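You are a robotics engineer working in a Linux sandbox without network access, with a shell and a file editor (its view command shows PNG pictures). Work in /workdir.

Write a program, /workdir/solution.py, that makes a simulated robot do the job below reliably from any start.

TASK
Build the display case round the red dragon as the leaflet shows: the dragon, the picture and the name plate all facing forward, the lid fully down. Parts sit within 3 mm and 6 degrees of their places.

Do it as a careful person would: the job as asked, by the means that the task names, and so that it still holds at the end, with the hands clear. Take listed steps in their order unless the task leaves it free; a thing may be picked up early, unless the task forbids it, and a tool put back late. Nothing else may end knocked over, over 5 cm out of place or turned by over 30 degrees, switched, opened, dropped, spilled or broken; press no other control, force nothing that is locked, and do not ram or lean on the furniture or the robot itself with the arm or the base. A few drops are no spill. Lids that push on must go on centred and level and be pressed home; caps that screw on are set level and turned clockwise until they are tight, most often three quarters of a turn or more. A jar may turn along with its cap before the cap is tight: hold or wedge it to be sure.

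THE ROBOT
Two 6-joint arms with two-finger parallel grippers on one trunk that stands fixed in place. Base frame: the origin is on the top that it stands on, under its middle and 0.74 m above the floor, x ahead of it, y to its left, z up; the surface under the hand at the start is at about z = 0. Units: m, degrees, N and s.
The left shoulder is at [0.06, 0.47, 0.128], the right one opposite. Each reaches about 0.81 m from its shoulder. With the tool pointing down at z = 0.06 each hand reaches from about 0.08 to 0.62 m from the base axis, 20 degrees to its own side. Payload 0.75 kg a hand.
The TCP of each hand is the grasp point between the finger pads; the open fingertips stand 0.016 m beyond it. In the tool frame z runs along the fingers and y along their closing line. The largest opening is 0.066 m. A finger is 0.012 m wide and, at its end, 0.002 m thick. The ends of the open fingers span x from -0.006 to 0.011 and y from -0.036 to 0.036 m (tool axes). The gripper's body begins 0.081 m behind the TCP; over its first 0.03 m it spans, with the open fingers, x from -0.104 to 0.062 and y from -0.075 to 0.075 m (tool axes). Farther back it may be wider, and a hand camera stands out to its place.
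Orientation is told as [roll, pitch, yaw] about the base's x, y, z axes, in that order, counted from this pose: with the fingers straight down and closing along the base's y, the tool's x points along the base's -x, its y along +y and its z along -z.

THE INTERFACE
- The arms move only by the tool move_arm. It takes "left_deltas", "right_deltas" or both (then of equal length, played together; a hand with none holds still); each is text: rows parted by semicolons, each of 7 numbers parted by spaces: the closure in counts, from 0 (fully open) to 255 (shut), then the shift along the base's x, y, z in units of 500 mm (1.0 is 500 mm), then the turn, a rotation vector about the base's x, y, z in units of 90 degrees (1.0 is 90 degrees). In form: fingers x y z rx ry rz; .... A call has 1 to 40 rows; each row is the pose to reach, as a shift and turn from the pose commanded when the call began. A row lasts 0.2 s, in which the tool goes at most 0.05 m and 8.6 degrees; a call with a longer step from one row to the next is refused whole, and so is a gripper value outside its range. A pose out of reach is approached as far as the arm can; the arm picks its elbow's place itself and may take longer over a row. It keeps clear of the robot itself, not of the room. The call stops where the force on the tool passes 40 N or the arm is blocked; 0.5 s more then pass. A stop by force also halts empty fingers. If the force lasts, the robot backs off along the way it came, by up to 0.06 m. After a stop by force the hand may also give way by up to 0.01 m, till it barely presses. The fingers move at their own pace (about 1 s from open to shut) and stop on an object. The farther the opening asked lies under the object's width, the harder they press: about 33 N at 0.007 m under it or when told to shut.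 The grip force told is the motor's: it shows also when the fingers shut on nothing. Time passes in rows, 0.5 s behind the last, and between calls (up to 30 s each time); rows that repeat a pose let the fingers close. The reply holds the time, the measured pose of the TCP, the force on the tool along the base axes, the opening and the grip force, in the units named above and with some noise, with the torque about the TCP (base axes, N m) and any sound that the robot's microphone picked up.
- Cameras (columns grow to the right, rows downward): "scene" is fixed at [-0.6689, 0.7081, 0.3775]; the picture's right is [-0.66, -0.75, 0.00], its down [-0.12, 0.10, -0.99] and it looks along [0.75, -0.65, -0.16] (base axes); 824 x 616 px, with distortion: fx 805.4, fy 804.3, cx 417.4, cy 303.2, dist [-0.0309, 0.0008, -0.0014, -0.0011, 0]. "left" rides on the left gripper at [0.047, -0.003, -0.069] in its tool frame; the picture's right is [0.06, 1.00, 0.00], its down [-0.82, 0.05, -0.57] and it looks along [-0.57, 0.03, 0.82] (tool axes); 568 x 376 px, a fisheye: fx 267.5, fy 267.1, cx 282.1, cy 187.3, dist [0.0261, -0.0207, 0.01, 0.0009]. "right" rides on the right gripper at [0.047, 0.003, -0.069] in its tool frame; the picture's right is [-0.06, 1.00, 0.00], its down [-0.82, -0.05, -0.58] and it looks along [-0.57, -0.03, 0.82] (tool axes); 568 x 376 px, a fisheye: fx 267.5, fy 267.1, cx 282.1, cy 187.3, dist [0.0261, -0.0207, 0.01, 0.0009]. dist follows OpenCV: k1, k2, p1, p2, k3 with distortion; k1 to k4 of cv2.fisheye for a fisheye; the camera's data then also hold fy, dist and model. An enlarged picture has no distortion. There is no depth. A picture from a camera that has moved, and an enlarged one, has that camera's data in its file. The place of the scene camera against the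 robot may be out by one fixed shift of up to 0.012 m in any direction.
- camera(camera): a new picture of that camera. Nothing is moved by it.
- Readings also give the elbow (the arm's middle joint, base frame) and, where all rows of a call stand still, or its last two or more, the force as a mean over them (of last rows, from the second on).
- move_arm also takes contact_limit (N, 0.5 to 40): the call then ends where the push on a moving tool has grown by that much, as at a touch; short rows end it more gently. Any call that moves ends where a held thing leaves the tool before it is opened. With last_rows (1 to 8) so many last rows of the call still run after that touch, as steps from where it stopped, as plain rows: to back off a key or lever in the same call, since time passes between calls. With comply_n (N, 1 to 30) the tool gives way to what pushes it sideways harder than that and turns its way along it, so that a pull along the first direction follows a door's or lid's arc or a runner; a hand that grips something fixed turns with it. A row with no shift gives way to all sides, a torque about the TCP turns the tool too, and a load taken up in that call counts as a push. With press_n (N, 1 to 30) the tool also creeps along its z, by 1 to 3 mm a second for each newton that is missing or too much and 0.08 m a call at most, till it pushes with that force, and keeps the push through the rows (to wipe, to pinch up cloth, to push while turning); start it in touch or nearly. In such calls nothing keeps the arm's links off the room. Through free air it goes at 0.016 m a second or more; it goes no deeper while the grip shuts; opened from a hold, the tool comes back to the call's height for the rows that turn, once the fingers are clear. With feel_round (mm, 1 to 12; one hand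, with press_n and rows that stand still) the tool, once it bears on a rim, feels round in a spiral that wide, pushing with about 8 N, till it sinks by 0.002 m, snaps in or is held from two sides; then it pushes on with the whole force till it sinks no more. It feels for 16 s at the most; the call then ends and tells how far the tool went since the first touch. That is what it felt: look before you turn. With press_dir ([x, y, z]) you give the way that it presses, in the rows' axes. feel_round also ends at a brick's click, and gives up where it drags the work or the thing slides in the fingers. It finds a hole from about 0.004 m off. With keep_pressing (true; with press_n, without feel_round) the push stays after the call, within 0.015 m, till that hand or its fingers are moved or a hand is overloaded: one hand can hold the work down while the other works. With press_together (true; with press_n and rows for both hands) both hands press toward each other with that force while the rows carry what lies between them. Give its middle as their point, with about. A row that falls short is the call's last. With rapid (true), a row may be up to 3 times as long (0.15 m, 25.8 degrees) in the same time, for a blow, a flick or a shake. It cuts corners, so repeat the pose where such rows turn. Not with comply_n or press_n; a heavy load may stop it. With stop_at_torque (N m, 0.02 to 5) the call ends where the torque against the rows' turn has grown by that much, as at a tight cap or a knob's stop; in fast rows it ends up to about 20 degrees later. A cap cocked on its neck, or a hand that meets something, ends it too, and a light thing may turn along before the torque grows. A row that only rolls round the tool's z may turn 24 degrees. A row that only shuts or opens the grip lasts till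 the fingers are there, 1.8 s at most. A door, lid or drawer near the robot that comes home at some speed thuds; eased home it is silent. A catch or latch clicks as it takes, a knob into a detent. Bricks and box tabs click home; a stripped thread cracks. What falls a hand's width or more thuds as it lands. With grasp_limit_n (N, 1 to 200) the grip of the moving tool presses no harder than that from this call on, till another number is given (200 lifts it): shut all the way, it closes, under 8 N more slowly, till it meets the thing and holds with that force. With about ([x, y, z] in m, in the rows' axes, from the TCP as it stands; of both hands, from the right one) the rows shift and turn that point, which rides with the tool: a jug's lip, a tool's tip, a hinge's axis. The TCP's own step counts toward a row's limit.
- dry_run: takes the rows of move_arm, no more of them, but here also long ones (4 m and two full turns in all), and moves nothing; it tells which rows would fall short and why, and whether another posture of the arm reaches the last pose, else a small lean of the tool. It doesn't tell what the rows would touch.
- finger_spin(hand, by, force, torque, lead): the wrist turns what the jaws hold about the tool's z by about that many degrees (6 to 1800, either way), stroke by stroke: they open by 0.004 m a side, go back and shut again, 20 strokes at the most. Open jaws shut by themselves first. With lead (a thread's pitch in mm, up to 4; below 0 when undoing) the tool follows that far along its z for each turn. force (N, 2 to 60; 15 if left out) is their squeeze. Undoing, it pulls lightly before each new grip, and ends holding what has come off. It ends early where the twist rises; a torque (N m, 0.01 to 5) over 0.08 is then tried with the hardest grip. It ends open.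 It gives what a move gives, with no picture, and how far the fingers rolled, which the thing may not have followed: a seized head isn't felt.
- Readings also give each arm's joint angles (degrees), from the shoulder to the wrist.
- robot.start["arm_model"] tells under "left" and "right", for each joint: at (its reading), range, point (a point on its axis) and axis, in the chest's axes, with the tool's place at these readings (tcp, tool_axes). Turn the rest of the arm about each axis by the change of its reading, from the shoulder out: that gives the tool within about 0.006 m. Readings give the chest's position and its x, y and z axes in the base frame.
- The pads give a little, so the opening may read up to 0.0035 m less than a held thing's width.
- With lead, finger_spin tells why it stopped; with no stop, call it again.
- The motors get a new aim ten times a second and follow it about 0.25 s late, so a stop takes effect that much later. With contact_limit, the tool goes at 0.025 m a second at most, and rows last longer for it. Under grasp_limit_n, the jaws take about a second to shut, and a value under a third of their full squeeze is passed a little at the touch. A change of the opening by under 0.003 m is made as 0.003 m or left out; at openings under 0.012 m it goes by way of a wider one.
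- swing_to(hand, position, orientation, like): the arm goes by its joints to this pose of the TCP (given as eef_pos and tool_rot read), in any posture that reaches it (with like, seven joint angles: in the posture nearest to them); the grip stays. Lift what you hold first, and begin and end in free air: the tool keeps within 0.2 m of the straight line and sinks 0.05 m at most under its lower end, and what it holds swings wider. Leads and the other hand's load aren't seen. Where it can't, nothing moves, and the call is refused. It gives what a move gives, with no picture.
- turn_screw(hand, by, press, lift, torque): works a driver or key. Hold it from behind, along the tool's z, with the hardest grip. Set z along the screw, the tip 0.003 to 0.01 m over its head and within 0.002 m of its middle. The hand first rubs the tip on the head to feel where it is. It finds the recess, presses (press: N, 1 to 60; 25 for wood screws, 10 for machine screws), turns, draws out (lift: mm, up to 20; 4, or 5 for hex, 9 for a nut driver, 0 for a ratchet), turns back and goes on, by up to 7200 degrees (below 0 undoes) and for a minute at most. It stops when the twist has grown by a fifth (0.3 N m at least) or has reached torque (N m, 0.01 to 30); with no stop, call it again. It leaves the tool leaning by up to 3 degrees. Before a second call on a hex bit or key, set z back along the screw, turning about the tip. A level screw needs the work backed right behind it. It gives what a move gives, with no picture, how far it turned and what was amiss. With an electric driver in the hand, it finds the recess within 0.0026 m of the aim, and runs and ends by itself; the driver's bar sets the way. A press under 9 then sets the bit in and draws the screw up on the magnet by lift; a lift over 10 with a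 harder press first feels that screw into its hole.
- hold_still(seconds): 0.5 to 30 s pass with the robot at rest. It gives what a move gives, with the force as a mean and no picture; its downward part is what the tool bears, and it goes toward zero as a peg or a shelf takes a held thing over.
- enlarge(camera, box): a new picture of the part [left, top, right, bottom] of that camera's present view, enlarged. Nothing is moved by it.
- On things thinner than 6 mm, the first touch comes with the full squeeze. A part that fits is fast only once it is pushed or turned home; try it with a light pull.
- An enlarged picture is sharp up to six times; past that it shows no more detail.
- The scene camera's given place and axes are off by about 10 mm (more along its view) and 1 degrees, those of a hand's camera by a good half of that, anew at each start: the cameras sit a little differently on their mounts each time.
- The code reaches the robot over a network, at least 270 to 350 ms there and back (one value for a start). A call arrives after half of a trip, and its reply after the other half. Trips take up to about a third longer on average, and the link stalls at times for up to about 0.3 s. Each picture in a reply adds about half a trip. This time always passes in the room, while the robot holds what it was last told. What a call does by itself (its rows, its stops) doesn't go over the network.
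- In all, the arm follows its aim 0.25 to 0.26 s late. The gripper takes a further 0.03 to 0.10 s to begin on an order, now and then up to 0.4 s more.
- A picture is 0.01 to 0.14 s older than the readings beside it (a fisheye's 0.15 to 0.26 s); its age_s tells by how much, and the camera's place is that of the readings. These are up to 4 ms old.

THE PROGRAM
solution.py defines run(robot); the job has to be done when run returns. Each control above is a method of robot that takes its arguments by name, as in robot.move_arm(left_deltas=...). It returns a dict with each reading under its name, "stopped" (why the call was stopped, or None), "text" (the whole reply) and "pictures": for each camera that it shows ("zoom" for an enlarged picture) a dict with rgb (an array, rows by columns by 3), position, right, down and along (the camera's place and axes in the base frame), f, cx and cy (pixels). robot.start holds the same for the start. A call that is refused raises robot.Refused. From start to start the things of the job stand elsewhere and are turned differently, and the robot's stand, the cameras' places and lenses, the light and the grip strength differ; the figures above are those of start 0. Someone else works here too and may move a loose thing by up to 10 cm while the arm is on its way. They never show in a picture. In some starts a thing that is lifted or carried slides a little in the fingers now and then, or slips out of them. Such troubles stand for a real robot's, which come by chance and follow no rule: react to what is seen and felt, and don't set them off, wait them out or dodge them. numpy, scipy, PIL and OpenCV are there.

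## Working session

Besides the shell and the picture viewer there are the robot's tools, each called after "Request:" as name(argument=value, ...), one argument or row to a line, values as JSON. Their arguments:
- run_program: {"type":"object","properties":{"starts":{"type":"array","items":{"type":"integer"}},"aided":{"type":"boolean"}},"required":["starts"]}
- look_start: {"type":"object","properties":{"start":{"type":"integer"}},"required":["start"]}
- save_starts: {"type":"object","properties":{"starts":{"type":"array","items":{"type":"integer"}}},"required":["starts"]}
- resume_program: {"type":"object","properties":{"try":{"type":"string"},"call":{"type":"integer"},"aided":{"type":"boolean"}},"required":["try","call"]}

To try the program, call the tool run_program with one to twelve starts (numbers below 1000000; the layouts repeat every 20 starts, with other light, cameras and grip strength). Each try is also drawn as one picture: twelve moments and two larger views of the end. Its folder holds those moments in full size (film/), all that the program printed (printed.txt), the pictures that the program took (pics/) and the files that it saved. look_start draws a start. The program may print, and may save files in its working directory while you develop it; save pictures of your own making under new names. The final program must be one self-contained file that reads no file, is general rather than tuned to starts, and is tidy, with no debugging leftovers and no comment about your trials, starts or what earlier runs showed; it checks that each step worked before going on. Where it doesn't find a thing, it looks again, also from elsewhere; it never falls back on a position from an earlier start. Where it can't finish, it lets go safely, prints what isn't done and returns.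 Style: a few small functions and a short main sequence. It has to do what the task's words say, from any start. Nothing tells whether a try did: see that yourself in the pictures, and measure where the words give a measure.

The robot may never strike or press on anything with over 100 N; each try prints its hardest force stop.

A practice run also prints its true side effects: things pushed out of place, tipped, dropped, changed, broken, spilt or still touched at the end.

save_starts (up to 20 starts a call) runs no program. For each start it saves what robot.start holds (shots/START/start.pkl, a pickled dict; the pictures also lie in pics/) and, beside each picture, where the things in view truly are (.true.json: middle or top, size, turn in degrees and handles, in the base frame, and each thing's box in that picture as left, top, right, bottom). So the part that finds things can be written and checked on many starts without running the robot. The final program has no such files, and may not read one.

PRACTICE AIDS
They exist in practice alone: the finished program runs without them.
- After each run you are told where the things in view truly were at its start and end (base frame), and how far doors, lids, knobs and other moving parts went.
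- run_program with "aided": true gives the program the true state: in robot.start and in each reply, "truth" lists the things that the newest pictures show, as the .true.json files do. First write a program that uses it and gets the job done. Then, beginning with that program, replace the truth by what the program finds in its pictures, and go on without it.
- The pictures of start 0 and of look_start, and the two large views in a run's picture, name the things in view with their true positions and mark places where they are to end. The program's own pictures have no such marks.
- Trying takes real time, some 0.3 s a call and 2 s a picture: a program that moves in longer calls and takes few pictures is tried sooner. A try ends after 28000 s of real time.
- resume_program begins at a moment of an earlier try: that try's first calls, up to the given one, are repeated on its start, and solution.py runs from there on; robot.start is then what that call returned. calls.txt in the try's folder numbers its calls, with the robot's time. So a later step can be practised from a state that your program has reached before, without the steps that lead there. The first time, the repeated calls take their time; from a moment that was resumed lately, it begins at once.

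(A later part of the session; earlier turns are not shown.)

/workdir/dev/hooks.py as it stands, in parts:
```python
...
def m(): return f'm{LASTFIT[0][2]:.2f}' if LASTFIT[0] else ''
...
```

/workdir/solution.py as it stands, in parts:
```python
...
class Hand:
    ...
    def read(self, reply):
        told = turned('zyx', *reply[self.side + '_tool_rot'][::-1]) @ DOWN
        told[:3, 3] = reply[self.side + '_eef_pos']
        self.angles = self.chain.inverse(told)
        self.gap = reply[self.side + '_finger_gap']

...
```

```bash
cd /workdir && cat src/g_parts.py src/h_find.py src/i_grasp.py
```

```text
# ---------------------------------------------------------------- the parts

TIP = np.array([3.45, 0, 15]) * MM
SIGHT = unit(TIP - (0.047, 0, -0.069))


def pinches(width, point, azimuths, leans, cost=0, depth=0):
    """Grips with the fingertips this deep past a point (mm), leaning about their closing line."""
    middle, tool = rigid(np.multiply(point, MM)), DOWN @ rigid((0, 0, depth * MM) - TIP)
    return [(middle @ turned('zyz', azimuth, lean, flip) @ tool, width * MM, cost + abs(lean) / 25)
            for azimuth in azimuths for lean in leans for flip in (0, 180)]


def rings(*radii):
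    """Shifts (mm) to try at a seat's mouth, from its middle outward."""
    return [(0, 0)] * 3 + [(radius * np.cos(angle), radius * np.sin(angle))
                           for k, radius in enumerate(radii) for angle in (np.array([0, 180, 90, 270]) + 45 * k) * DEG]


class Plinth:
    name, colour, mark, box = 'plinth', 'red', (10, 0, 36), ((-82, -64, 8), (74, 64, 38))
    posts = [((3.5 + x, y - 6.5, 38), (16.5 + x, y + 6.5, 138)) for x in (-49, 49) for y in (-49, 49)]
    shape = Shape([('grey', cuboid(*np.transpose(box))), ('red', lathe([(21.4, 38), (21.4, 38.02)], 48) + (10, 0, 0)),
                   ('dark', cuboid((-69.8, -62.2), (-28.3, 28.3), (38, 38.02)))]
                  + [('brass', cuboid(*np.transpose(post))) for post in posts], 3, 0.4)
    stances = [turned('z', yaw) for yaw in range(-60, 61, 8)]
    pose, rests, distance = np.eye(4), [np.eye(4)], 0.26

    def blocks(self):
        return [block(*post, self.pose) for post in self.posts]


class Part:
    """A piece of the kit.

    It is found by its colour, whose middle lies at its mark, and by its shape in one of its stances.
    It has grips, rests on which it can be set down, and places on the plinth. Seat and stand are how deep it
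    sits in its place and in its rack, hover is how high above their mouths it is carried, and glide is how far
    it may be left to slide home by itself.
    """
    pose, views, view, distance = None, [], NEAR_VIEW, 0.2
    rests, stand, hover, glide, search = [np.eye(4)], 0, 24 * MM, 0, rings(0.4, 0.6, 0.9, 1.3)

    def blocks(self):
        return [block(*self.box, self.pose)]

    def balls(self, pose):
        low, high = np.array(self.box) * MM
        low[2] -= self.hover - Part.hover
        radius = (high - low).min() / 2
        centres = cuboid(*(np.unique(np.linspace(a + radius, b - radius, int((b - a) / (15 * MM)) + 2).round(6))
                           for a, b in zip(low, high)))
        return np.c_[carry(pose, centres), np.full(len(centres), radius)]

    def sits_on(self, plinth):
        mark = rigid(np.multiply(self.mark, MM))
        misses = offset(self.pose @ mark, plinth.pose @ self.places @ mark)
        return ((norm(misses[:, :3], axis=1) < 2.2 * MM) & (norm(misses[:, 3:], axis=1) < 5.5 * DEG)).any()


class Dragon(Part):
    name, colour, mark, box = 'dragon', 'red', (-1.5, 0, 35), ((-22, -23, 0), (23, 23, 81))
    shape = Shape([('dark', lathe([(20.2, 0), (20.9, 0.7), (20.9, 3.2)])),
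                   ('red', egg((2.1, 0, 24.1), (16.6, 13.2, 18.6))), ('red', egg((-10, 0, 66), (12.1, 7.7, 6.5))),
                   ('red', lathe([(6.1, 33), (6.1, 60.5)], 6) - (5.9, 0, 0))]
                  + [('white', solid * (1, side, 1)) for side in (1, -1) for solid in (
                      egg((8.7, 14.3, 48.4), (2.3, 7.8, 16.6)),
                      np.vstack([lathe([(1.4, 0)], 6) + end for end in ((-3.6, 3.2, 70.5), (0.9, 5.4, 79.6))]))], 1.5)
    stances = [turned('zyz', yaw, *lying) for yaw in range(0, 360, 30)
               for lying in ((0, 0), (97, 0), (97, 90), (97, 180), (97, 270))]
    grips = (pinches(12, (-7, 0, 48), [0], range(-100, 1, 5))
             + pinches(30, (2, 0, 24), range(0, 360, 20), range(50, 131, 20), 2, 4))
    rests = [np.eye(4)] + [rigid((0, 0, 21 * MM)) @ turned('yz', 98, roll) for roll in (0, 120, 240)]
    seat = 4 * MM
    places = [rigid((CASE_X, 0, DECK - seat))]

    def blocks(self):
        return [block((-22, -23, 0), (23, 23, 68), self.pose), block((-15, -8, 68), (4, 8, 81), self.pose)]


class Plate(Part):
    name, colour, mark, box = 'name plate', 'brass', (0, 0, 12), ((-3.5, -28, 0), (3.5, 28, 24))
    shape = Shape([('brass', cuboid((-3.45, 3.45), (-28.15, 28.15), (0.2, 23.8)))], 1.2)
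    stances = [turned('zy', yaw, lean) for yaw in range(0, 180, 20) for lean in (-45, 0, 45, 90)]
    grips = (sum((pinches(7, (0, y, 12), [90], range(-180, 180, 10), abs(y) / 12, 3) for y in (-16, -8, 0, 8, 16)), [])
             + sum((pinches(56, (0, 0, z), [0], range(-180, 180, 10), z / 4 - 2, 1) for z in (11.5, 14.5)), [])
             + [(rigid((0, y * MM, 12 * MM)) @ turned('x', 90) @ pose, width, 6 + abs(y) / 10)
                for pose, width, _ in pinches(24, (0, 0, 0), [0], range(-180, 180, 10), 0, 1)
                for y in (-20, -10, 0, 10, 20)])
    # The camera should see a face of the held plate.
    grips = [(pose, width, cost + 4 * (abs(pose[0, :3] @ SIGHT) < 0.3)) for pose, width, cost in grips]
    rests = [np.eye(4)] + [rigid((0, 0, 3.5 * MM)) @ turned('y', lean) for lean in (-90, 90)]
    seat = 7 * MM
    places = [rigid((-66 * MM, 0, DECK - seat))]


class Lid(Part):
    name, colour, mark, box = 'lid', 'brass', (0, 0, 31), ((-62, -62, 0), (62, 62, 15))
    shape = Shape([('wood', np.vstack([cuboid((-62, 62), (-62, 62), (0, 12)), cuboid((-59, 59), (-59, 59), [15])])),
                   ('brass', lathe([(11, 21), (11, 31), (9, 33)]))], 2.5)
    stances = [turned('z', yaw) for yaw in range(0, 90, 15)]
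    grips = pinches(22, (0, 0, 24), range(0, 360, 15), range(0, 51, 10), 0, 5)
    seat, view, search = 8 * MM, WIDE_VIEW, rings(0.8, 1.3, 2)
    places = rigid((CASE_X, 0, POST_TOP - seat), np.outer(range(4), (0, 0, 90 * DEG)))


class Pane(Part):
    colour, mark, box = None, (0, 0, 50), ((-1.5, -47.5, 0), (1.5, 47.5, 99))
    shape = Shape([(colour, cuboid(*np.transpose(box)))], 50)
    # Gripped deep and on its centre line, a pane that slides neither drops nor swings.
    grips = sum((pinches(3, (0, 0, 99 - depth), [90], range(-54, 55, 3), ((48 - depth) / 6) ** 2)
                 for depth in range(24, 49, 4)), [])
    rests, stand, seat, hover, glide = [], 24 * MM, POST_TOP - DECK, 44 * MM, 20 * MM
    search = [(0, 0), (0, 0.9), (0, -0.9), (0.7, 0), (-0.7, 0), (0, 2), (0, -2), (0, 0),
              (0, 3.2), (0, -3.2), (0.7, 1), (-0.7, -1), (0, 4.5), (0, -4.5), (-0.7, 1), (0.7, -1)]

    def __init__(self, name, side, rack):
        self.name, self.pose = name, rack
        groove = rigid((CASE_X, 0, DECK)) @ turned('z', side) @ rigid((GROOVE, 0, 0))
        self.places = [groove] if side == 0 else [groove, groove @ turned('z', 180)]


def kit():
    """The parts in the leaflet's order."""
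    panes = map(Pane, ('backdrop', 'left pane', 'front pane', 'right pane'), (0, 90, 180, -90), PANE_RACKS)
    return [Dragon(), Plate(), *panes, Lid()]


# ---------------------------------------------------------------- finding the parts

LOOKOUTS = np.array([(-70, -200), (-130, 0), (20, -330), (-180, -300), (-140, 170), (20, 0), (20, 300)]) * MM
CLOSE, FINE = (1.2, 1.2, 0.7, 0.5, 0.4), (3, 2, 1.2, 0.7, 0.5, 0.4)
GOOD_MATCH, SURE_MATCH = 0.36, 0.54
FLAT = spread((3, 3, 0.01), (0.01, 0.01, 3))


def bearing(vector):
    return np.arctan2(vector[1], vector[0]) / DEG


def refit(shape, guesses, views, *rest):
    """The best fit from guesses that may be spot on or a little off."""
    fits = [best_fit(shape, guesses, views, reaches, *rest) for reaches in (CLOSE, FINE)]
    return max(fits, key=lambda found: found[1])


def hand_near(bench, spot):
    """The hand on a spot's side, with the other one out of its way."""
    hand = min(bench.hands, key=lambda hand: norm(hand.shoulder - spot) + 0.2 * norm(hand.pose[:3, 3] - spot))
    park(bench, bench.other(hand))
    return hand


def patches(bench, part, view, near):
    """Spots, level with a point and the nearest first, that show the part's colour and no known thing."""
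    mask = cv2.morphologyEx((view.likeness(part.colour) > 0.5).astype(np.uint8), cv2.MORPH_OPEN, np.ones((3, 3)))
    _, _, stats, middles = cv2.connectedComponentsWithStats(mask)
    spots, eye = view.on_level(middles[1:], near[2]), view.pose[:3, 3]
    sizes = np.sqrt(stats[1:, cv2.CC_STAT_AREA]) * ((spots - eye) @ view.pose[:3, 2]) / view.focal
    spots = spots[(sizes > 9 * MM) & (sizes < 70 * MM) & (unit(eye - spots)[:, 2] > 0.6)]
    known = sum((thing.blocks() for thing in bench.known(part) if thing.colour), [LEAFLET])
    spots = [spot for spot in spots if clearance(np.eye(4), np.linspace((*spot, 0), (*eye, 0), 60), known) > 2 * MM]
    return sorted(spots, key=lambda spot: norm(spot - near))


def recognise(part, views, spots, hiders):
    """The pose and match of a part whose colour shows at these spots in two views."""
    if part.pose is not None:
        pose, match = refit(part.shape, [part.pose], views, spread(4, 6), hiders)
        if match > GOOD_MATCH + 0.08:
            return pose, match
    sights = [unit(spot - view.pose[:3, 3]) for view, spot in zip(views, spots)]
    across = [1.002 * np.eye(3) - np.outer(sight, sight) for sight in sights]
    mark = np.linalg.solve(sum(across), sum(matrix @ spot for matrix, spot in zip(across, spots)))
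    guesses = rigid(mark) @ part.stances @ rigid(np.multiply(part.mark, -MM))
    rough = sorted((fit(part.shape, guess, views, (10, 5), spread(10, 15), hiders) for guess in guesses),
                   key=lambda found: -found[1])
    return best_fit(part.shape, [pose for pose, _ in rough[:6]], views, (5, *FINE), spread(10, 15), hiders)


def shows_colour(part, views, pose):
    """Whether a part's colour shows round its mark in any view."""
    spots = carry(pose, (cuboid(*[(-3, 0, 3)] * 3) + part.mark) * MM)
    return any(sample(view.likeness(part.colour), view.project(spots)[None]).mean() > 0.25 for view in views)


def level_out(part, hiders):
    """Let a part rest flat on the table or the mat if the pictures agree; the plinth always does."""
    to_beat = 0 if isinstance(part, Plinth) else 0.85 * fit(part.shape, part.pose, part.views, CLOSE, FLAT, hiders)[1]
    for rest in part.rests:
        foot = part.pose @ inv(rest)
        level = min((0, MAT_TOP), key=lambda height: abs(foot[2, 3] - height))
        if tilt(foot) < 8.5 * DEG and abs(foot[2, 3] - level) < 4 * MM:
            flat = rigid((*foot[:2, 3], level)) @ turned('z', bearing(foot[:3, 0])) @ rest
            flat, match = refit(part.shape, [flat], part.views, FLAT, hiders)
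            if match > to_beat:
                part.pose = flat


def shows_lettering(view, pose):
    """Whether the plate's front bears strokes in its upper half and none in its lower."""
    strokes = []
    for height in (15.7, 8.3):
        z, y = np.mgrid[height - 2:height + 2:0.2, -23:23:0.2] * MM
        band = sample(view.rgb, view.project(carry(pose, np.stack([np.full_like(y, -3.5 * MM), y, z], -1))))
        ripple = ndimage.gaussian_filter1d(np.sqrt(band.mean(0)), 3, 0, 2, mode='nearest', truncate=6)
        strokes.append(np.percentile(norm(ripple, axis=1), 65))
    return unit(pose[:3, 3] - view.pose[:3, 3]) @ pose[:3, 0] > 0.15 and strokes[0] > 2.5 * strokes[1]


def read_plate(bench, hand, plate, before):
    """Look at the plate's faces, and turn its pose so that the lettering is upright and in front."""
    middle = rigid((0, 0, 12 * MM))
    flips = [middle @ turned('zx', yaw, roll) @ inv(middle) for yaw in (0, 180) for roll in (0, 180)]
    spot, front = (plate.pose @ middle)[:3, 3], -plate.pose[:3, 0]
    lying = abs(front[2]) > 0.7
    for slant, face in [(0, front)] if lying else itertools.product((30, 42), (front, -front)):
        view_from(bench, hand, spot, 0.2, slant, bearing(face))
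        plate.views.append(hand.look_at(spot, 55 * MM))
        plate.pose = fit(plate.shape, plate.pose, plate.views, (5, *FINE), spread(5, 8), bench.hiders(plate))[0]
        for pose in plate.pose @ flips:
            if shows_lettering(plate.views[-1], pose):
                plate.pose = pose
                return
    if not lying:
        raise Failed('the name plate shows no lettering')
    # Face down, it can be read only once it is stood up. Until then its ends are taken to point as they
    # did before, or else its higher edge is taken for its foot.
    ends = np.zeros(3) if before is None else before[:3, 1]
    plate.pose = max(plate.pose @ flips, key=lambda pose: pose[2, 0] + pose[:3, 1] @ ends / 2 - pose[2, 2])


def inspect(bench, part, spot):
    """Look at a spot from two sides; if the part is there, note its pose."""
    hand, views, spots = hand_near(bench, spot), [], [spot]
    for side in (-60, 60):
        views.append(view_from(bench, hand, spots[-1], part.distance, 22, bearing(hand.shoulder - spot) + side))
        spots.append((patches(bench, part, views[-1], spots[-1]) + spots[-1:])[0])
    pose, match = recognise(part, views, spots[1:], bench.hiders(part))
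    if match < GOOD_MATCH or not (isinstance(part, Plinth) or shows_colour(part, views, pose)):
        return False
    before, part.pose, part.views = part.pose, pose, views
    if isinstance(part, Plate):
        read_plate(bench, hand, part, before)
    level_out(part, bench.hiders(part))
    return True


def likely_spots(bench, part):
    """Where the part was last, then wherever its colour shows from one lookout after another."""
    height = MAT_TOP + part.mark[2] * MM
    lookouts = list(LOOKOUTS)
    if part.pose is not None:
        yield carry(part.pose, np.multiply([part.mark], MM))[0]
        lookouts.insert(0, part.pose[:2, 3])
        part.pose = None
    for lookout in lookouts:
        spot = np.array([*lookout, height])
        with contextlib.suppress(Failed):
            hand = hand_near(bench, spot)
            view_from(bench, hand, spot, 0.28)
            yield from patches(bench, part, hand.look(WIDE_VIEW), spot)[:3]


def locate(bench, part):
    for spot in likely_spots(bench, part):
        with contextlib.suppress(Failed):
            if inspect(bench, part, spot):
                return
    raise Failed(f'the {part.name} was not found')


def shows_picture(view, pose):
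    """Whether a pane's front bears the backdrop's blue sky and orange sun."""
    sky, sun = (np.median(sample(view.log, view.project(carry(pose, cuboid([-1.5], ys, zs) * MM))[None])[0], 0)
                for ys, zs in ((range(-40, 41, 5), range(78, 96, 3)), (range(-25, -15), range(52, 62))))
    return sky[2] - sky[1] > 0.1 and (sun - sky) @ (1, 0, -1) > 1


def find_panes(bench):
    """Find the rack that holds the backdrop, and which way its picture faces; the others hold clear panes."""
    for slant, yaw, rack in itertools.product((25, 40), (0, 180), range(len(PANE_RACKS))):
        pose = PANE_RACKS[rack] @ turned('z', yaw)
        spot = raised(pose, 60 * MM)[:3, 3]
        with contextlib.suppress(Failed):
            if shows_picture(view_from(bench, hand_near(bench, spot), spot, 0.22, slant, 180 + yaw), pose):
                panes = [part for part in bench.parts if isinstance(part, Pane)]
                for pane, place in zip(panes, [pose, *np.delete(PANE_RACKS, rack, 0)]):
                    pane.pose = place
                return
    raise Failed('the backdrop was not found')


def find_in_rack(bench, pane):
    """Find how far along its rack a pane stands, by the dimming between its two upright edges."""
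    spot = raised(pane.pose, 50 * MM)[:3, 3]
    z, y = np.mgrid[8:96, -90:90.1:0.25] * MM
    width = round(2 * pane.box[1][1] / 0.25)
    for side in (180, 0):
        with contextlib.suppress(Failed):
            view = view_from(bench, hand_near(bench, spot), spot, 0.2, 42, side)
            x = np.full_like(y, 1.5 * MM * np.sign((view.pose[:3, 3] - spot) @ pane.pose[:3, 0]))
            face = sample(view.log.mean(-1), view.project(carry(pane.pose, np.stack([x, y, z], -1))))
            slope = np.median(ndimage.gaussian_filter(face, (1.5, 2.5), (0, 1)), 0)
            edges = np.sqrt(np.maximum(-slope[:-width], 0) * np.maximum(slope[width:], 0))
            if edges.max() > 0.009:
                pane.pose = pane.pose @ rigid((0, y[0, edges.argmax() + width // 2], 0))
                return
    raise Failed(f'the {pane.name} is not in its rack')


def follow_plinth(bench):
    """Locate the plinth anew; the parts that sit in it have moved with it."""
    plinth, before = bench.plinth, bench.plinth.pose
    seated = [part for part in bench.parts if part.sits_on(plinth)]
    locate(bench, plinth)
    # Panes blur the fit, so with them a slight move is only partly believed.
    move = offset(plinth.pose, before)
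    if any(isinstance(part, Pane) for part in seated) and norm(move[:3]) < 1.3 * MM and norm(move[3:]) < DEG:
        plinth.pose = nudged(before, move / 3)
    for part in seated:
        part.pose = plinth.pose @ inv(before) @ part.pose


# ---------------------------------------------------------------- choosing a grip

def opening_for(width):
    return min(width + 18 * MM, FULL_GAP)


def fitting_grips(part):
    """The part's grips in which the open hand keeps off the rest of it: poses, widths and costs."""
    def room(pose, width):
        balls = hand_balls(opening_for(width) - 6 * MM)
        centres = np.c_[carry(pose, balls[:, :3]), np.ones(len(balls))]
        return min(((centres @ hull.equations.T).max(1) - balls[:, 3]).min() for hull in part.shape.hulls)

    return map(np.array, zip(*(grip for grip in part.grips if room(*grip[:2]) > 1 * MM)))


def grip_costs(bench, part, grips, widths, pose, lift):
    """How awkward each grip is for each hand with the part at a pose, and lifted from there."""
    costs = np.full((2, len(grips)), np.inf)
    tools = np.array([pose @ grips, backed(pose @ grips, 2 * part.hover), raised(pose @ grips, lift)])
    for cost, hand in zip(costs, bench.hands):
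        slack, blocks = hand.chain.slack(hand.model.angles(tools)).min(0) / DEG, bench.blocks(hand, part)
        for width in np.unique(widths[slack > 0]):
            some, balls = (widths == width) & (slack > 0), hand_balls(opening_for(width))
            room = np.minimum(clearance(tools[:, some], balls, blocks) / MM,
                              clearance(tools[:, some], balls, bench.ground()) / MM * 3 + 5).min(0)
            cost[some] = np.where(room > 2.5, np.maximum(10 - room, 0) ** 2 / 10, np.inf)
        cost += np.maximum(10 - slack, 0) ** 2 / 40
    return costs


def stopovers(bench, part):
    """Poses on free patches of the mat, at which a part can be gripped anew."""
    spots = rigid(cuboid((-115, -105, -50, 0, 50), range(-260, 120, 20), [8]) * MM)
    turns = [turned('z', yaw) @ rest for yaw in range(0, 360, 30) for rest in part.rests]
    poses = np.array([spot @ turn for spot in spots for turn in turns]).reshape(-1, 4, 4)
    balls = part.balls(np.eye(4))
    on_mat = (abs(carry(poses, balls[:, :3])[..., :2]) + balls[:, 3:] < MAT_HALF).all((1, 2))
    poses = poses[on_mat & (clearance(poses, balls, bench.ground()[2:] + bench.blocks(bench.hands[0], part)) > 9 * MM)]
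    return list(np.random.permutation(poses)[:250])


def next_moves(bench, part):
    """Moves (hand, grip, width, goal) that bring a part nearer to its place, the best first."""
    grips, widths, effort = fitting_grips(part)
    here = grip_costs(bench, part, grips, widths, part.pose, part.stand + part.hover) + effort
    poses = list(bench.plinth.pose @ part.places)
    lift = part.seat + part.hover - part.glide
    costs = [grip_costs(bench, part, grips, widths, raised(goal, part.glide), lift) for goal in poses]
    if np.min(here + costs) > 10:
        poses += stopovers(bench, part)
        costs += [grip_costs(bench, part, grips, widths, pose, part.hover) for pose in poses[len(costs):]]
    costs, ahead = np.array(costs), np.where(np.arange(len(poses)) < len(part.places), 0, np.inf)
    for _ in range(3):
        held = (costs + ahead[:, None, None]).min(0) + effort
        ahead = np.minimum(ahead, (costs + held).min((1, 2)) + 6)
    totals = here + costs + ahead[:, None, None]
    for best in np.argsort(totals, axis=None)[:min(np.isfinite(totals).sum(), 30)]:
        pose, hand, grip = np.unravel_index(best, totals.shape)
        yield bench.hands[hand], grips[grip], widths[grip], poses[pose], part.seat * (pose < len(part.places))


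def choose_move(bench, part):
    """The best move that has a free way."""
    for hand, grip, width, goal, seat in next_moves(bench, part):
        start = hand.model.angles(raised(part.pose @ grip, part.stand + part.hover))
        balls = np.vstack([hand_balls(width), part.balls(inv(grip))])
        if free_way(bench, hand, start, raised(goal @ grip, seat + part.hover), balls, part) is not None:
            return hand, grip, width, goal, seat
    raise Failed(f'no hand can move the {part.name} from where it is')
```

```bash
cd /workdir && cat src/j_handle.py src/k_main.py; cat dev/build.sh dev/hooks.py dev/exp9.py
```

```text
# ---------------------------------------------------------------- picking and placing

def look_again(bench, hand, part):
    """Calibrate where the hand stands, and make sure that the part is still where it was."""
    view, hiders = hand.fix(part.view), bench.hiders(part)
    if part.colour:
        if fit(part.shape, part.pose, [view], FINE, spread(1.5, 2), hiders)[1] < GOOD_MATCH:
            raise Failed(f'the {part.name} is no longer where it was')
        part.pose = fit(part.shape, part.pose, [*part.views, view], FINE, spread(1.5, 2), hiders)[0]


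def fit_load(bench, hand, view):
    """The pose and match of the part in the fingers; the farther it seems to have slid, the better it must match."""
    shape, tips, held = hand.load.shape, hand.pose @ rigid(TIP), hand.pose @ hand.hold
    known = [spread((3, 0.3, 3), (1, 5, 1), hand.pose), bench.hiders(hand.load)]

    def credit(found):
        move = offset(found[0], held)
        return found[1] - 0.015 * min(norm(move[:3]) / MM + norm(move[3:]) / DEG, 10)

    def fits(guesses):
        return [best_fit(shape, guesses, [view], reaches, *known) for reaches in (CLOSE, FINE)]

    best = max(fits([held]), key=credit)
    for swings in ((-12, 0, 12), (-48, -36, -24, 24, 36, 48)):
        best = max(best, *fits([raised(tips @ turned('y', swing) @ inv(tips) @ held, -slip * MM)
                                for slip in (0, 3.5, 7, 10.5, 14) for swing in swings]), key=credit)
        best = max(best, *fits([best[0]]), key=credit)
        if best[1] > SURE_MATCH:
            break
    return best


def check_hold(bench, hand, strict=True):
    """Calibrate where the hand stands, and see whether its load has slid or swung in the fingers."""
    part = hand.load
    if hand.gap < 0.8 * MM:
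        hand.load = None
        raise Failed(f'the {part.name} is not in the fingers')
    view = hand.fix(part.view)
    if part.colour:
        pose, match = fit_load(bench, hand, view)
        if match > SURE_MATCH:
            hand.hold = inv(hand.pose) @ pose
        if strict and (match <= SURE_MATCH or norm(offset(hand.hold, inv(hand.grip))[3:]) > 20 * DEG):
            raise Failed(f'the {part.name} sits askew in the fingers')
    return view


def pick(bench, hand, part, grip, width):
    park(bench, bench.other(hand))
    hand.opening = opening_for(width)
    travel(bench, hand, backed(part.pose @ grip, 2 * part.hover))
    look_again(bench, hand, part)
    for step in (backed(grip, part.hover), grip):
        hand.settle(part.pose @ step, backed(part.pose @ step, 23 * MM), 1.4)
        look_again(bench, hand, part)
    hand.fingers(0)
    # The fingers centre the part and square it to themselves; the rest of the miss stays.
    tips = rigid(TIP)
    miss = offset(inv(hand.pose) @ part.pose @ grip @ tips, tips) * (1, 0, 1, 0, 1, 0)
    hand.load, hand.grip, hand.hold = part, grip, nudged(tips, miss) @ inv(grip @ tips)
    hand.slide(raised(hand.aimed, part.stand + part.hover))
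    check_hold(bench, hand)


def track_plinth(bench, hand, view):
    """Refit the plinth beside the held part, in one picture; gives the move since it was last seen."""
    plinth, before = bench.plinth, bench.plinth.pose
    hiders = [(hand.load.shape, hand.pose @ hand.hold), *bench.hiders(plinth, hand.load)]
    pose, match = fit(plinth.shape, before, [view], CLOSE, FLAT, hiders)
    if match > GOOD_MATCH:
        plinth.pose = pose
    return plinth.pose @ inv(before)


def height_above(hand, goal):
    return (hand.pose @ hand.hold - goal)[2, 3]


def above(hand, goal, height):
    """The tool's pose with its load at a height above a goal, and a pose from which it comes down to that."""
    return raised(goal, height) @ inv(hand.hold), raised(goal, height + 12 * MM) @ inv(hand.hold)


def lower(hand, goal, bottom, step):
    """Lower the load step by step to a height above a goal, or until it bears on something; gives its height."""
    misses = [offset(hand.pose, hand.aimed)]
    while height_above(hand, goal) > bottom and misses[-1][2] < 11 * MM:
        misses.append(hand.slide(raised(hand.aimed, -step)))
        lag = misses[-1] - misses
        held_up = lag[-3:, 2].max() > 1.2 * step or lag[-6:, 2].max() > 1.9 * step
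        if (held_up and len(misses) > 2 and misses[-1][2] > 2 * MM) or norm(lag[0, :2]) > 8 * MM:
            break
    return height_above(hand, goal)


def work_in(hand, goal, bottom):
    """Lower the load, stirring it where it sticks on the bevel of a mouth; gives its height."""
    while (height := lower(hand, goal, bottom, 2.7 * MM)) > bottom:
        hand.stir()
        if height_above(hand, goal) > height - 1.5 * MM:
            break
    return height


def enter(bench, hand, goal, seat):
    """Feel for the mouth of a seat, touch by touch, until the load goes in.

    A pane can't be seen in the fingers: how far it has slid is felt, and if it is off, it has most likely swung.
    """
    part, inside = hand.load, max(0.9 * seat - 4 * MM, 0.42 * seat)
    touches = [seat, seat, seat if part.colour else lower(hand, goal, seat + 6 * MM, 2.7 * MM) - 3 * MM]
    for x, y in np.array(part.search) * MM:
        shift = rigid((x, y, 0), (0 if part.colour else y / part.seat, 0, 0))
        top = seat + 5 * MM if part.colour else min(max(touches) + 9 * MM, seat + part.hover)
        hand.approach(*above(hand, goal @ shift, top + 4 * MM))
        view = check_hold(bench, hand)
        if isinstance(part, (Dragon, Plate)):
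            goal = track_plinth(bench, hand, view) @ goal
        hand.settle(*above(hand, goal @ shift, top), (0.55, 0.55, 2.5))
        touches.append(work_in(hand, goal, inside))
        if touches[-1] <= inside or (not part.colour and touches[-1] < sorted(touches)[-2] - 9 * MM):
            return
    if not part.colour:
        hand.hold = hand.hold @ rigid((0, 0, seat - sorted(touches)[-2]))
    raise Failed(f'the {part.name} does not go in')


def headroom(bench, hand, goal, margin):
    """The least height of the load above a goal at which the hand, shut or letting go, keeps off everything."""
    heights = np.arange(0, hand.load.hover, MM)
    balls = np.vstack([hand_balls(hand.gap), hand_balls(min(hand.gap + LET_GO, FULL_GAP))])
    room = clearance(rigid(np.outer(heights, (0, 0, 1))) @ goal @ inv(hand.hold), balls,
                     bench.ground() + bench.blocks(hand, hand.load))
    return (heights + MM)[room < margin].max(initial=0)


def run_down(bench, hand, goal):
    """Lower a pane down its groove as far as the hand can go; where it binds, a light grip lets it turn straight."""
    step, least = 6 * MM, headroom(bench, hand, goal, 1 * MM)
    bottom = least + step if least else 0.3 * MM
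    if lower(hand, goal, bottom, step) > hand.load.hover:
        hand.fingers(0, force=5)
        if lower(hand, goal, bottom, step) > hand.load.hover:
            hand.fingers(0)
            raise Failed(f'the {hand.load.name} jams')


def set_down(bench, hand, goal):
    """Lower the load until it just touches; pressing on it would tip it over."""
    check_hold(bench, hand, strict=False)
    height = lower(hand, goal, 4 * MM, 3.5 * MM)
    hand.slide(raised(hand.aimed, -min(height, 4 * MM)))


def insert(bench, hand, goal, seat):
    enter(bench, hand, goal, seat)
    if isinstance(hand.load, Pane):
        run_down(bench, hand, goal)
    else:
        lower(hand, goal, 0.3 * MM, 3.5 * MM)
        check_hold(bench, hand, strict=False)
        if tilt(hand.pose @ hand.hold) > 12 * DEG:
            raise Failed(f'the {hand.load.name} has tipped in the fingers')


def put(bench, hand, goal, seat):
    """Set the load down, into a seat of this depth; if that fails, draw it straight out again."""
    part, clear = hand.load, above(hand, goal, seat + hand.load.hover)[0]
    travel(bench, hand, clear)
    check_hold(bench, hand, strict=seat > 0)
    if part.colour and headroom(bench, hand, goal, -3 * MM):
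        raise Failed(f'the {part.name} has swung too far in the fingers')
    try:
        hand.settle(*above(hand, goal, seat + part.hover - 4 * MM), 2)
        if seat:
            insert(bench, hand, goal, seat)
        else:
            set_down(bench, hand, goal)
    except Failed:
        hand.slide(clear)
        raise
    part.pose = goal
    release(hand, part)


def release(hand, part):
    hand.load = None
    hand.fingers(min(hand.gap + LET_GO, FULL_GAP))
    hand.slide(backed(hand.aimed, 2 * part.hover))


# ---------------------------------------------------------------- the job

def let_go(bench, part):
    """Empty the hands: a held part goes back to where it was taken from, as it was or else as it hangs."""
    for hand in bench.hands:
        if hand.load is not None:
            with contextlib.suppress(Failed):
                check_hold(bench, hand, strict=False)
                put(bench, hand, part.pose, part.stand)
        if hand.load is not None:
            with contextlib.suppress(Failed):
                travel(bench, hand, raised(part.pose @ hand.grip, part.stand + part.hover))
            with contextlib.suppress(Failed):
                lower(hand, part.pose, 0, 3.5 * MM)
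        if hand.opening == 0:
            with contextlib.suppress(Failed):
                release(hand, part)


def install(bench, part):
    """Move a part, by way of stopovers if need be, until it is found to be in its place."""
    troubles = []
    for _ in range(20):
        try:
            if isinstance(part, Pane):
                find_in_rack(bench, part)
            hand, grip, width, goal, seat = choose_move(bench, part)
            pick(bench, hand, part, grip, width)
            put(bench, hand, goal, seat)
        except Failed as trouble:
            let_go(bench, part)
            troubles.append(str(trouble))
            if troubles.count(str(trouble)) > 4:
                raise
            print(f'Trying again: {trouble}.')
        if part.colour:
            locate(bench, part)
        if not isinstance(part, Lid):
            follow_plinth(bench)
        if part.sits_on(bench.plinth):
            return
    raise Failed(f'the {part.name} would not go into its place')


def survey(bench):
    for hand in bench.hands:
        calibrate(hand)
    find_panes(bench)
    for thing in (bench.plinth, *bench.parts):
        if thing.colour:
            locate(bench, thing)


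def run(robot):
    bench = Bench(robot, Plinth(), kit())
    left = list(bench.parts)
    try:
        survey(bench)
        for part in bench.parts:
            install(bench, part)
            left.remove(part)
        print('The display case is built.')
    except Failed as trouble:
        print(f'Stopped: {trouble}. Not in place: {", ".join(part.name for part in left)}.')
    for hand in bench.hands:
        with contextlib.suppress(Failed):
            park(bench, hand)
cd /workdir; cat src/*.py dev/watch.py dev/hooks.py dev/wrap.py > solution.py
import warnings;warnings.simplefilter('ignore',UserWarning)
import time,traceback
LOG=open('log.txt','w')
def log(*a): print(*a,file=LOG,flush=True)
WW=[None];LASTFIT=[None]
_fit,_best=fit,best_fit
def fit(shape,*a):
    r=_fit(shape,*a);LASTFIT[0]=(shape,*r);return r
def best_fit(shape,*a):
    r=_best(shape,*a);LASTFIT[0]=(shape,*r);return r
_look=Hand.look
LOOKS=[]
def look(h,box=NEAR_VIEW):
    v=_look(h,box);WW[0].own(h,v,TAG[-1]);WW[0].rec[-1]['rgb']=cv2.imencode('.jpg',WW[0].rec[-1]['rgb'],[1,97])[1];LOOKS[:]=[v];return v
Hand.look=look
_fix=Hand.fix
def fix(h,*a):
    p=h.pose;n=len(h.model.fixes);v=_fix(h,*a);v.located=len(h.model.fixes)>n;WW[0].rec[-1].update(pose=v.pose,located=v.located,tool=h.pose);v.jump=offset(h.pose,p)/U6;LOOKS[:]=[v];return v
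Hand.fix=fix
TAG=['']
def P6(p): return np.r_[p[:3,3]/MM,Rotation.from_matrix(p[:3,:3]).as_euler('xyz',degrees=True)].round(1)
def hook(name,after=None):
    f=globals()[name]
    def g(*a,**k):
        TAG.append(name)
        try: r=f(*a,**k)
        except Exception as e: log(' '*len(TAG),name,'RAISED',repr(e)[:200],'call',WW[0].n,'v',len(WW[0].rec)-1);raise
        finally: TAG.pop()
        log(' '*len(TAG),name,f'c{WW[0].n} v{len(WW[0].rec)-1}',*(after(r,*a) if after else ()));return r
    globals()[name]=g
def note(part,pose): WW[0].rec[-1].update(part=part.name,ppose=pose)
_max=max
def max(*a,**k):
    r=_max(*a,**k)
    if TAG[-1]=='check_hold' and isinstance(r,tuple) and isinstance(a[0],list): LASTFIT[0]=(None,*r)
    return r
def m(): return f'm{LASTFIT[0][2]:.2f}' if LASTFIT[0] else ''
def lv(): return f"loc{int(LOOKS[0].located)} j{norm(LOOKS[0].jump[:3]):.1f}" if hasattr(LOOKS[0],'jump') else ''
hook('inspect',lambda r,b,p,s:(p.name,r,(s/MM).round(),m(),P6(LASTFIT[0][1]),note(p,LASTFIT[0][1]) or ''))
hook('find_in_rack',lambda r,b,p:(p.name,P6(p.pose)))
hook('locate',lambda r,b,p:(p.name,P6(p.pose)))
hook('look_again',lambda r,b,h,p:(lv(),m(),P6(p.pose),note(p,p.pose) or ''))
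hook('check_hold',lambda r,b,h:(lv(),m(),'at',P6(h.pose@h.hold),'tip',(carry(inv(h.hold),TIP[None])[0]/MM).round(1),'gap',round(h.gap/MM,1),note(h.load,h.pose@h.hold) or ''))
hook('choose_move',lambda r,b,p:(p.name,r[0].side,P6(r[1]@rigid(TIP)@DOWN),r[2],P6(r[3]),r[4]))
STEPS=[];_creep=Hand.slide
def creep(h,a):
    r=_creep(h,a)
    if h.load: STEPS.append(h.pose@h.hold)
    return r
Hand.slide=creep
APP=[];_app=Hand.approach;_set=Hand.settle
def app(h,*a): r=_app(h,*a);APP.append(r);return r
_sl2=Hand.slide
def sl2(h,a):
    r=_sl2(h,a)
    if APP: APP[-1]=r
    return r
Hand.slide=sl2
def sett(h,*a): APP.clear();_set(h,*a);log(' '*len(TAG),' settle',*['%.1f,%.1f,%.1f'%tuple(r[:3]/MM) for r in APP])
Hand.approach=app;Hand.settle=sett
def steps(aim):
    o=' '.join('%.1f,%.1f,%.1f@%.1f'%tuple((offset(p,aim)/U6)[[0,1,5,2]]) for p in STEPS[-4:]);STEPS.clear();return o
hook('lower',lambda r,h,aim,*a:(steps(aim),))
hook('track_plinth',lambda r,b,*a:(m(),P6(b.plinth.pose)[[0,1,5]]))
hook('travel',lambda r,b,h,g:((offset(h.pose,g)[:3]/MM).round(),))
hook('headroom',lambda r,*a:(round(r/MM),))
for _n in ('pick','put','enter','calibrate','find_panes'): hook(_n)
_put0=put
DROPPED=[]
def put(bench,hand,goal,seat):
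    if isinstance(hand.load,Plate) and seat and len(DROPPED)<1:
        rng=np.random.default_rng()
        s=np.r_[rng.uniform(-8,12),rng.uniform(-25,25),0]*MM
        DROPPED.append(s)
        try: travel(bench,hand,above(hand,rigid(s)@goal,seat+hand.load.hover+10*MM)[0])
        except Failed: travel(bench,hand,above(hand,goal,seat+hand.load.hover+10*MM)[0])
        hand.fingers(min(hand.gap+8*MM,FULL_GAP));hand.fingers(0);print('dropped',s/MM)
    _put0(bench,hand,goal,seat)
def run(robot):
    bench=Bench(robot,Plinth(),kit());survey(bench)
    try:
        for part in bench.parts[:2]: install(bench,part)
        print('OK')
    except Failed as e: print('FAILED',e)
```

```bash
cd /workdir && python - <<'E'
s=open('dev/hooks.py').read()
a=s.index('_max=max'); b=s.index('def m():')
s=s[:a]+'''_fl=fit_load
def fit_load(*a):
    r=_fl(*a);LASTFIT[0]=(None,*r);return r
'''+s[b:]
open('dev/hooks.py','w').write(s)
E
sh dev/build.sh && python -c "import solution"; rm -f log.txt; cat dev/wrap.py dev/lg
```

```text
_run=run
def run(robot):
    W=WW[0]=Watch(robot)
    try: _run(W)
    except Exception as e: print(traceback.format_exc()[-700:])
    finally: W.dump()
sed 's/  */ /g; s/\. / /g; s/\.\]/]/g; s/\[ /[/g; s/check_hold/H/; s/look_again/L/' /workdir/runs/$1/log.txt
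```

Request:
run_program(
  starts=[406,305,11,314,402,409],
  aided=true,
)

```text
start 406: the program ran to its end; ended at 705 s after 468 calls; force stops 0; side effects: none; picture: runs/058_start406/film.png
truly, at the start (base frame, m): dragon figurine middle [0.077, -0.108, 0.044], turned -108.0 degrees; name plate middle [0.133, -0.176, 0.02], turned -66.0 degrees; backdrop panel middle [0.329, 0.23, 0.058], turned -90.0 degrees; acrylic pane middle [0.269, 0.23, 0.058], turned -90.0 degrees; acrylic pane middle [0.209, 0.23, 0.058], turned -90.0 degrees; acrylic pane middle [0.149, 0.23, 0.058], turned -90.0 degrees; case lid middle [0.259, -0.153, 0.025], turned -99.0 degrees; display case leaflet middle [0.505, 0.026, 0.133], turned -90.0 degrees; case plinth middle [0.236, 0.045, 0.073], turned -90.0 degrees; work board middle [0.24, 0.045, 0.016], turned -90.0 degrees
truly, at the end (base frame, m): dragon figurine middle [0.251, 0.044, 0.075], turned -90.0 degrees; name plate middle [0.174, 0.045, 0.043], turned -90.0 degrees; backdrop panel middle [0.3, 0.044, 0.088], turned -90.0 degrees; acrylic pane middle [0.25, 0.094, 0.088], turned -180.0 degrees; acrylic pane middle [0.2, 0.044, 0.088], turned -90.0 degrees; acrylic pane middle [0.25, -0.005, 0.088], turned 0.0 degrees; case lid middle [0.25, 0.045, 0.147], turned -180.0 degrees
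The display case is built.

start 305: the program ran to its end; ended at 791 s after 481 calls; force stops 0; side effects: none; picture: runs/058_start305/film.png
truly, at the start (base frame, m): dragon figurine middle [0.29, -0.32, 0.014], turned 174.0 degrees; name plate middle [0.206, -0.162, 0.02], turned -90.0 degrees; backdrop panel middle [0.379, 0.23, 0.058], turned -90.0 degrees; acrylic pane middle [0.319, 0.23, 0.058], turned -90.0 degrees; acrylic pane middle [0.259, 0.23, 0.058], turned -90.0 degrees; acrylic pane middle [0.199, 0.23, 0.058], turned -90.0 degrees; case lid middle [0.345, -0.14, 0.025], turned -90.0 degrees; case plinth middle [0.286, 0.045, 0.073], turned -90.0 degrees; work board middle [0.29, 0.045, 0.016], turned -90.0 degrees; display case leaflet middle [0.55, 0.045, 0.133], turned -90.0 degrees
truly, at the end (base frame, m): dragon figurine middle [0.301, 0.044, 0.075], turned -92.0 degrees; name plate middle [0.224, 0.045, 0.043], turned -90.0 degrees; backdrop panel middle [0.35, 0.045, 0.088], turned -90.0 degrees; acrylic pane middle [0.3, 0.095, 0.088], turned -180.0 degrees; acrylic pane middle [0.25, 0.045, 0.088], turned -90.0 degrees; acrylic pane middle [0.3, -0.005, 0.088], turned 180.0 degrees; case lid middle [0.3, 0.045, 0.147], turned 180.0 degrees
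The display case is built.

start 11: the program ran to its end; ended at 980 s after 613 calls; force stops 0; side effects: none; picture: runs/058_start11/film.png
truly, at the start (base frame, m): dragon figurine middle [0.116, -0.228, 0.049], turned -46.0 degrees; name plate middle [0.081, -0.013, 0.008], turned -117.0 degrees; backdrop panel middle [0.329, 0.18, 0.058], turned -90.0 degrees; acrylic pane middle [0.269, 0.18, 0.058], turned -90.0 degrees; acrylic pane middle [0.209, 0.18, 0.058], turned -90.0 degrees; acrylic pane middle [0.149, 0.18, 0.058], turned -90.0 degrees; case lid middle [0.295, -0.19, 0.025], turned -90.0 degrees; display case leaflet middle [0.503, -0.071, 0.133], turned -89.0 degrees; case plinth middle [0.236, -0.005, 0.073], turned -90.0 degrees; work board middle [0.24, -0.005, 0.016], turned -90.0 degrees
truly, at the end (base frame, m): dragon figurine middle [0.251, -0.006, 0.075], turned -90.0 degrees; name plate middle [0.174, -0.005, 0.043], turned -90.0 degrees; backdrop panel middle [0.3, -0.005, 0.088], turned -90.0 degrees; acrylic pane middle [0.25, 0.045, 0.088], turned 0.0 degrees; acrylic pane middle [0.2, -0.005, 0.088], turned 90.0 degrees; acrylic pane middle [0.25, -0.054, 0.088], turned 180.0 degrees; case lid middle [0.25, -0.005, 0.147], turned 90.0 degrees
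Trying again: the name plate is no longer where it was.
Trying again: the right arm was stopped: stopped in row 4 (right hand): the held thing left the tool; the commanded pose is now the measured one.
The display case is built.

start 314: the program ran to its end; ended at 668 s after 459 calls; force stops 0; side effects: none; picture: runs/058_start314/film.png
truly, at the start (base frame, m): dragon figurine middle [0.328, -0.284, 0.049], turned -107.0 degrees; name plate middle [0.134, -0.223, 0.02], turned -150.0 degrees; backdrop panel middle [0.329, 0.18, 0.058], turned -90.0 degrees; acrylic pane middle [0.269, 0.18, 0.058], turned -90.0 degrees; acrylic pane middle [0.209, 0.18, 0.058], turned -90.0 degrees; acrylic pane middle [0.149, 0.18, 0.058], turned -90.0 degrees; case lid middle [0.271, -0.165, 0.025], turned 88.0 degrees; case plinth middle [0.236, -0.005, 0.073], turned -90.0 degrees; work board middle [0.24, -0.005, 0.016], turned -90.0 degrees; display case leaflet middle [0.505, 0.043, 0.133], turned -89.0 degrees
truly, at the end (base frame, m): dragon figurine middle [0.252, -0.006, 0.075], turned -90.0 degrees; name plate middle [0.174, -0.005, 0.043], turned -90.0 degrees; backdrop panel middle [0.301, -0.005, 0.088], turned -90.0 degrees; acrylic pane middle [0.251, 0.045, 0.088], turned 180.0 degrees; acrylic pane middle [0.201, -0.005, 0.088], turned -90.0 degrees; acrylic pane middle [0.25, -0.055, 0.088], turned 180.0 degrees; case lid middle [0.25, -0.005, 0.147], turned 0.0 degrees
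The display case is built.

start 402: the program ran to its end; ended at 739 s after 448 calls; force stops 0; side effects: none; picture: runs/058_start402/film.png
truly, at the start (base frame, m): dragon figurine middle [0.081, -0.193, 0.045], turned 50.0 degrees; name plate middle [0.181, -0.238, 0.02], turned -5.0 degrees; backdrop panel middle [0.329, 0.13, 0.058], turned -90.0 degrees; acrylic pane middle [0.269, 0.13, 0.058], turned -90.0 degrees; acrylic pane middle [0.209, 0.13, 0.058], turned -90.0 degrees; acrylic pane middle [0.149, 0.13, 0.058], turned -90.0 degrees; case lid middle [0.295, -0.24, 0.025], turned -90.0 degrees; case plinth middle [0.236, -0.055, 0.073], turned -90.0 degrees; work board middle [0.24, -0.055, 0.016], turned -90.0 degrees; display case leaflet middle [0.504, -0.042, 0.133], turned -89.0 degrees
truly, at the end (base frame, m): dragon figurine middle [0.252, -0.056, 0.075], turned -90.0 degrees; name plate middle [0.174, -0.054, 0.043], turned -90.0 degrees; backdrop panel middle [0.3, -0.055, 0.088], turned -90.0 degrees; acrylic pane middle [0.25, -0.005, 0.088], turned 0.0 degrees; acrylic pane middle [0.2, -0.055, 0.088], turned -90.0 degrees; acrylic pane middle [0.25, -0.104, 0.088], turned 180.0 degrees; case lid middle [0.251, -0.054, 0.147], turned 90.0 degrees
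The display case is built.

start 409: the program ran to its end; ended at 740 s after 499 calls; force stops 0; side effects: none; picture: runs/058_start409/film.png
truly, at the start (base frame, m): dragon figurine middle [0.12, -0.228, 0.049], turned 39.0 degrees; name plate middle [0.29, -0.315, 0.008], turned -155.0 degrees; backdrop panel middle [0.329, 0.18, 0.058], turned -90.0 degrees; acrylic pane middle [0.269, 0.18, 0.058], turned -90.0 degrees; acrylic pane middle [0.209, 0.18, 0.058], turned -90.0 degrees; acrylic pane middle [0.149, 0.18, 0.058], turned -90.0 degrees; case lid middle [0.278, -0.172, 0.025], turned 71.0 degrees; display case leaflet middle [0.495, 0.005, 0.133], turned -89.0 degrees; case plinth middle [0.236, -0.005, 0.073], turned -90.0 degrees; work board middle [0.24, -0.005, 0.016], turned -90.0 degrees
truly, at the end (base frame, m): dragon figurine middle [0.252, -0.006, 0.075], turned -90.0 degrees; name plate middle [0.174, -0.005, 0.043], turned -90.0 degrees; backdrop panel middle [0.301, -0.005, 0.088], turned -90.0 degrees; acrylic pane middle [0.251, 0.045, 0.088], turned 180.0 degrees; acrylic pane middle [0.201, -0.005, 0.088], turned 90.0 degrees; acrylic pane middle [0.25, -0.055, 0.088], turned 180.0 degrees; case lid middle [0.25, -0.004, 0.147], turned 0.0 degrees
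The display case is built.
```

```bash
cd /workdir; cat > dev/hm.py <<'E'
import sys,glob,re,collections,numpy as np
for pat in sys.argv[1:]:
    D=collections.defaultdict(list)
    for f in sorted(glob.glob(f'runs/{pat}_start*/log.txt')):
        part=None
        for l in open(f):
            t=l.split()
            if not t: continue
            if t[0]=='choose_move' and 'RAISED' not in l: part=t[3]
            if t[0]=='check_hold':
                if 'RAISED' in l: print(f,l.strip()[:150]); continue
                m=re.search(r' m([\d.]+)',l)
                if part in('dragon','name','lid'): D[part].append((float(m.group(1)),f.split('/')[1]))
    for p,v in D.items():
        v.sort(); print(pat,p,len(v),np.percentile([a for a,_ in v],[0,5,25,50]).round(2),v[:4])
E
python dev/hm.py 052 055 056 058
```

```text
052 dragon 28 [0.71 0.72 0.75 0.76] [(0.71, '052_start1'), (0.72, '052_start1'), (0.72, '052_start105'), (0.73, '052_start1')]
052 name 36 [0.8  0.87 0.91 0.93] [(0.8, '052_start1'), (0.87, '052_start11'), (0.87, '052_start9'), (0.88, '052_start11')]
052 lid 25 [0.75 0.75 0.78 0.8 ] [(0.75, '052_start11'), (0.75, '052_start11'), (0.76, '052_start203'), (0.76, '052_start203')]
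runs/055_start305/log.txt check_hold RAISED Failed('the dragon is not in the fingers') call 65 v 34
055 dragon 41 [0.69 0.69 0.74 0.76] [(0.69, '055_start306'), (0.69, '055_start306'), (0.69, '055_start307'), (0.71, '055_start305')]
055 name 37 [0.84 0.87 0.91 0.94] [(0.84, '055_start301'), (0.86, '055_start301'), (0.87, '055_start301'), (0.87, '055_start309')]
055 lid 31 [0.7  0.71 0.74 0.8 ] [(0.7, '055_start305'), (0.7, '055_start309'), (0.72, '055_start303'), (0.72, '055_start305')]
runs/056_start312/log.txt check_hold RAISED Failed('the name plate is not in the fingers') call 153 v 47
runs/056_start315/log.txt check_hold RAISED Failed('the lid is not in the fingers') call 430 v 92
056 dragon 36 [0.65 0.68 0.7  0.72] [(0.65, '056_start319'), (0.67, '056_start317'), (0.68, '056_start317'), (0.68, '056_start319')]
056 name 40 [0.77 0.79 0.89 0.93] [(0.77, '056_start312'), (0.78, '056_start310'), (0.79, '056_start312'), (0.8, '056_start312')]
056 lid 32 [0.39 0.76 0.8  0.84] [(0.39, '056_start314'), (0.76, '056_start317'), (0.76, '056_start317'), (0.77, '056_start317')]
runs/058_start11/log.txt check_hold RAISED Failed('the name plate is not in the fingers') call 178 v 62
058 dragon 26 [0.68 0.69 0.73 0.76] [(0.68, '058_start305'), (0.69, '058_start305'), (0.69, '058_start305'), (0.69, '058_start406')]
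058 name 34 [0.87 0.87 0.9  0.93] [(0.87, '058_start11'), (0.87, '058_start305'), (0.87, '058_start409'), (0.89, '058_start11')]
058 lid 25 [0.72 0.73 0.75 0.8 ] [(0.72, '058_start305'), (0.73, '058_start409'), (0.74, '058_start305'), (0.74, '058_start305')]
```

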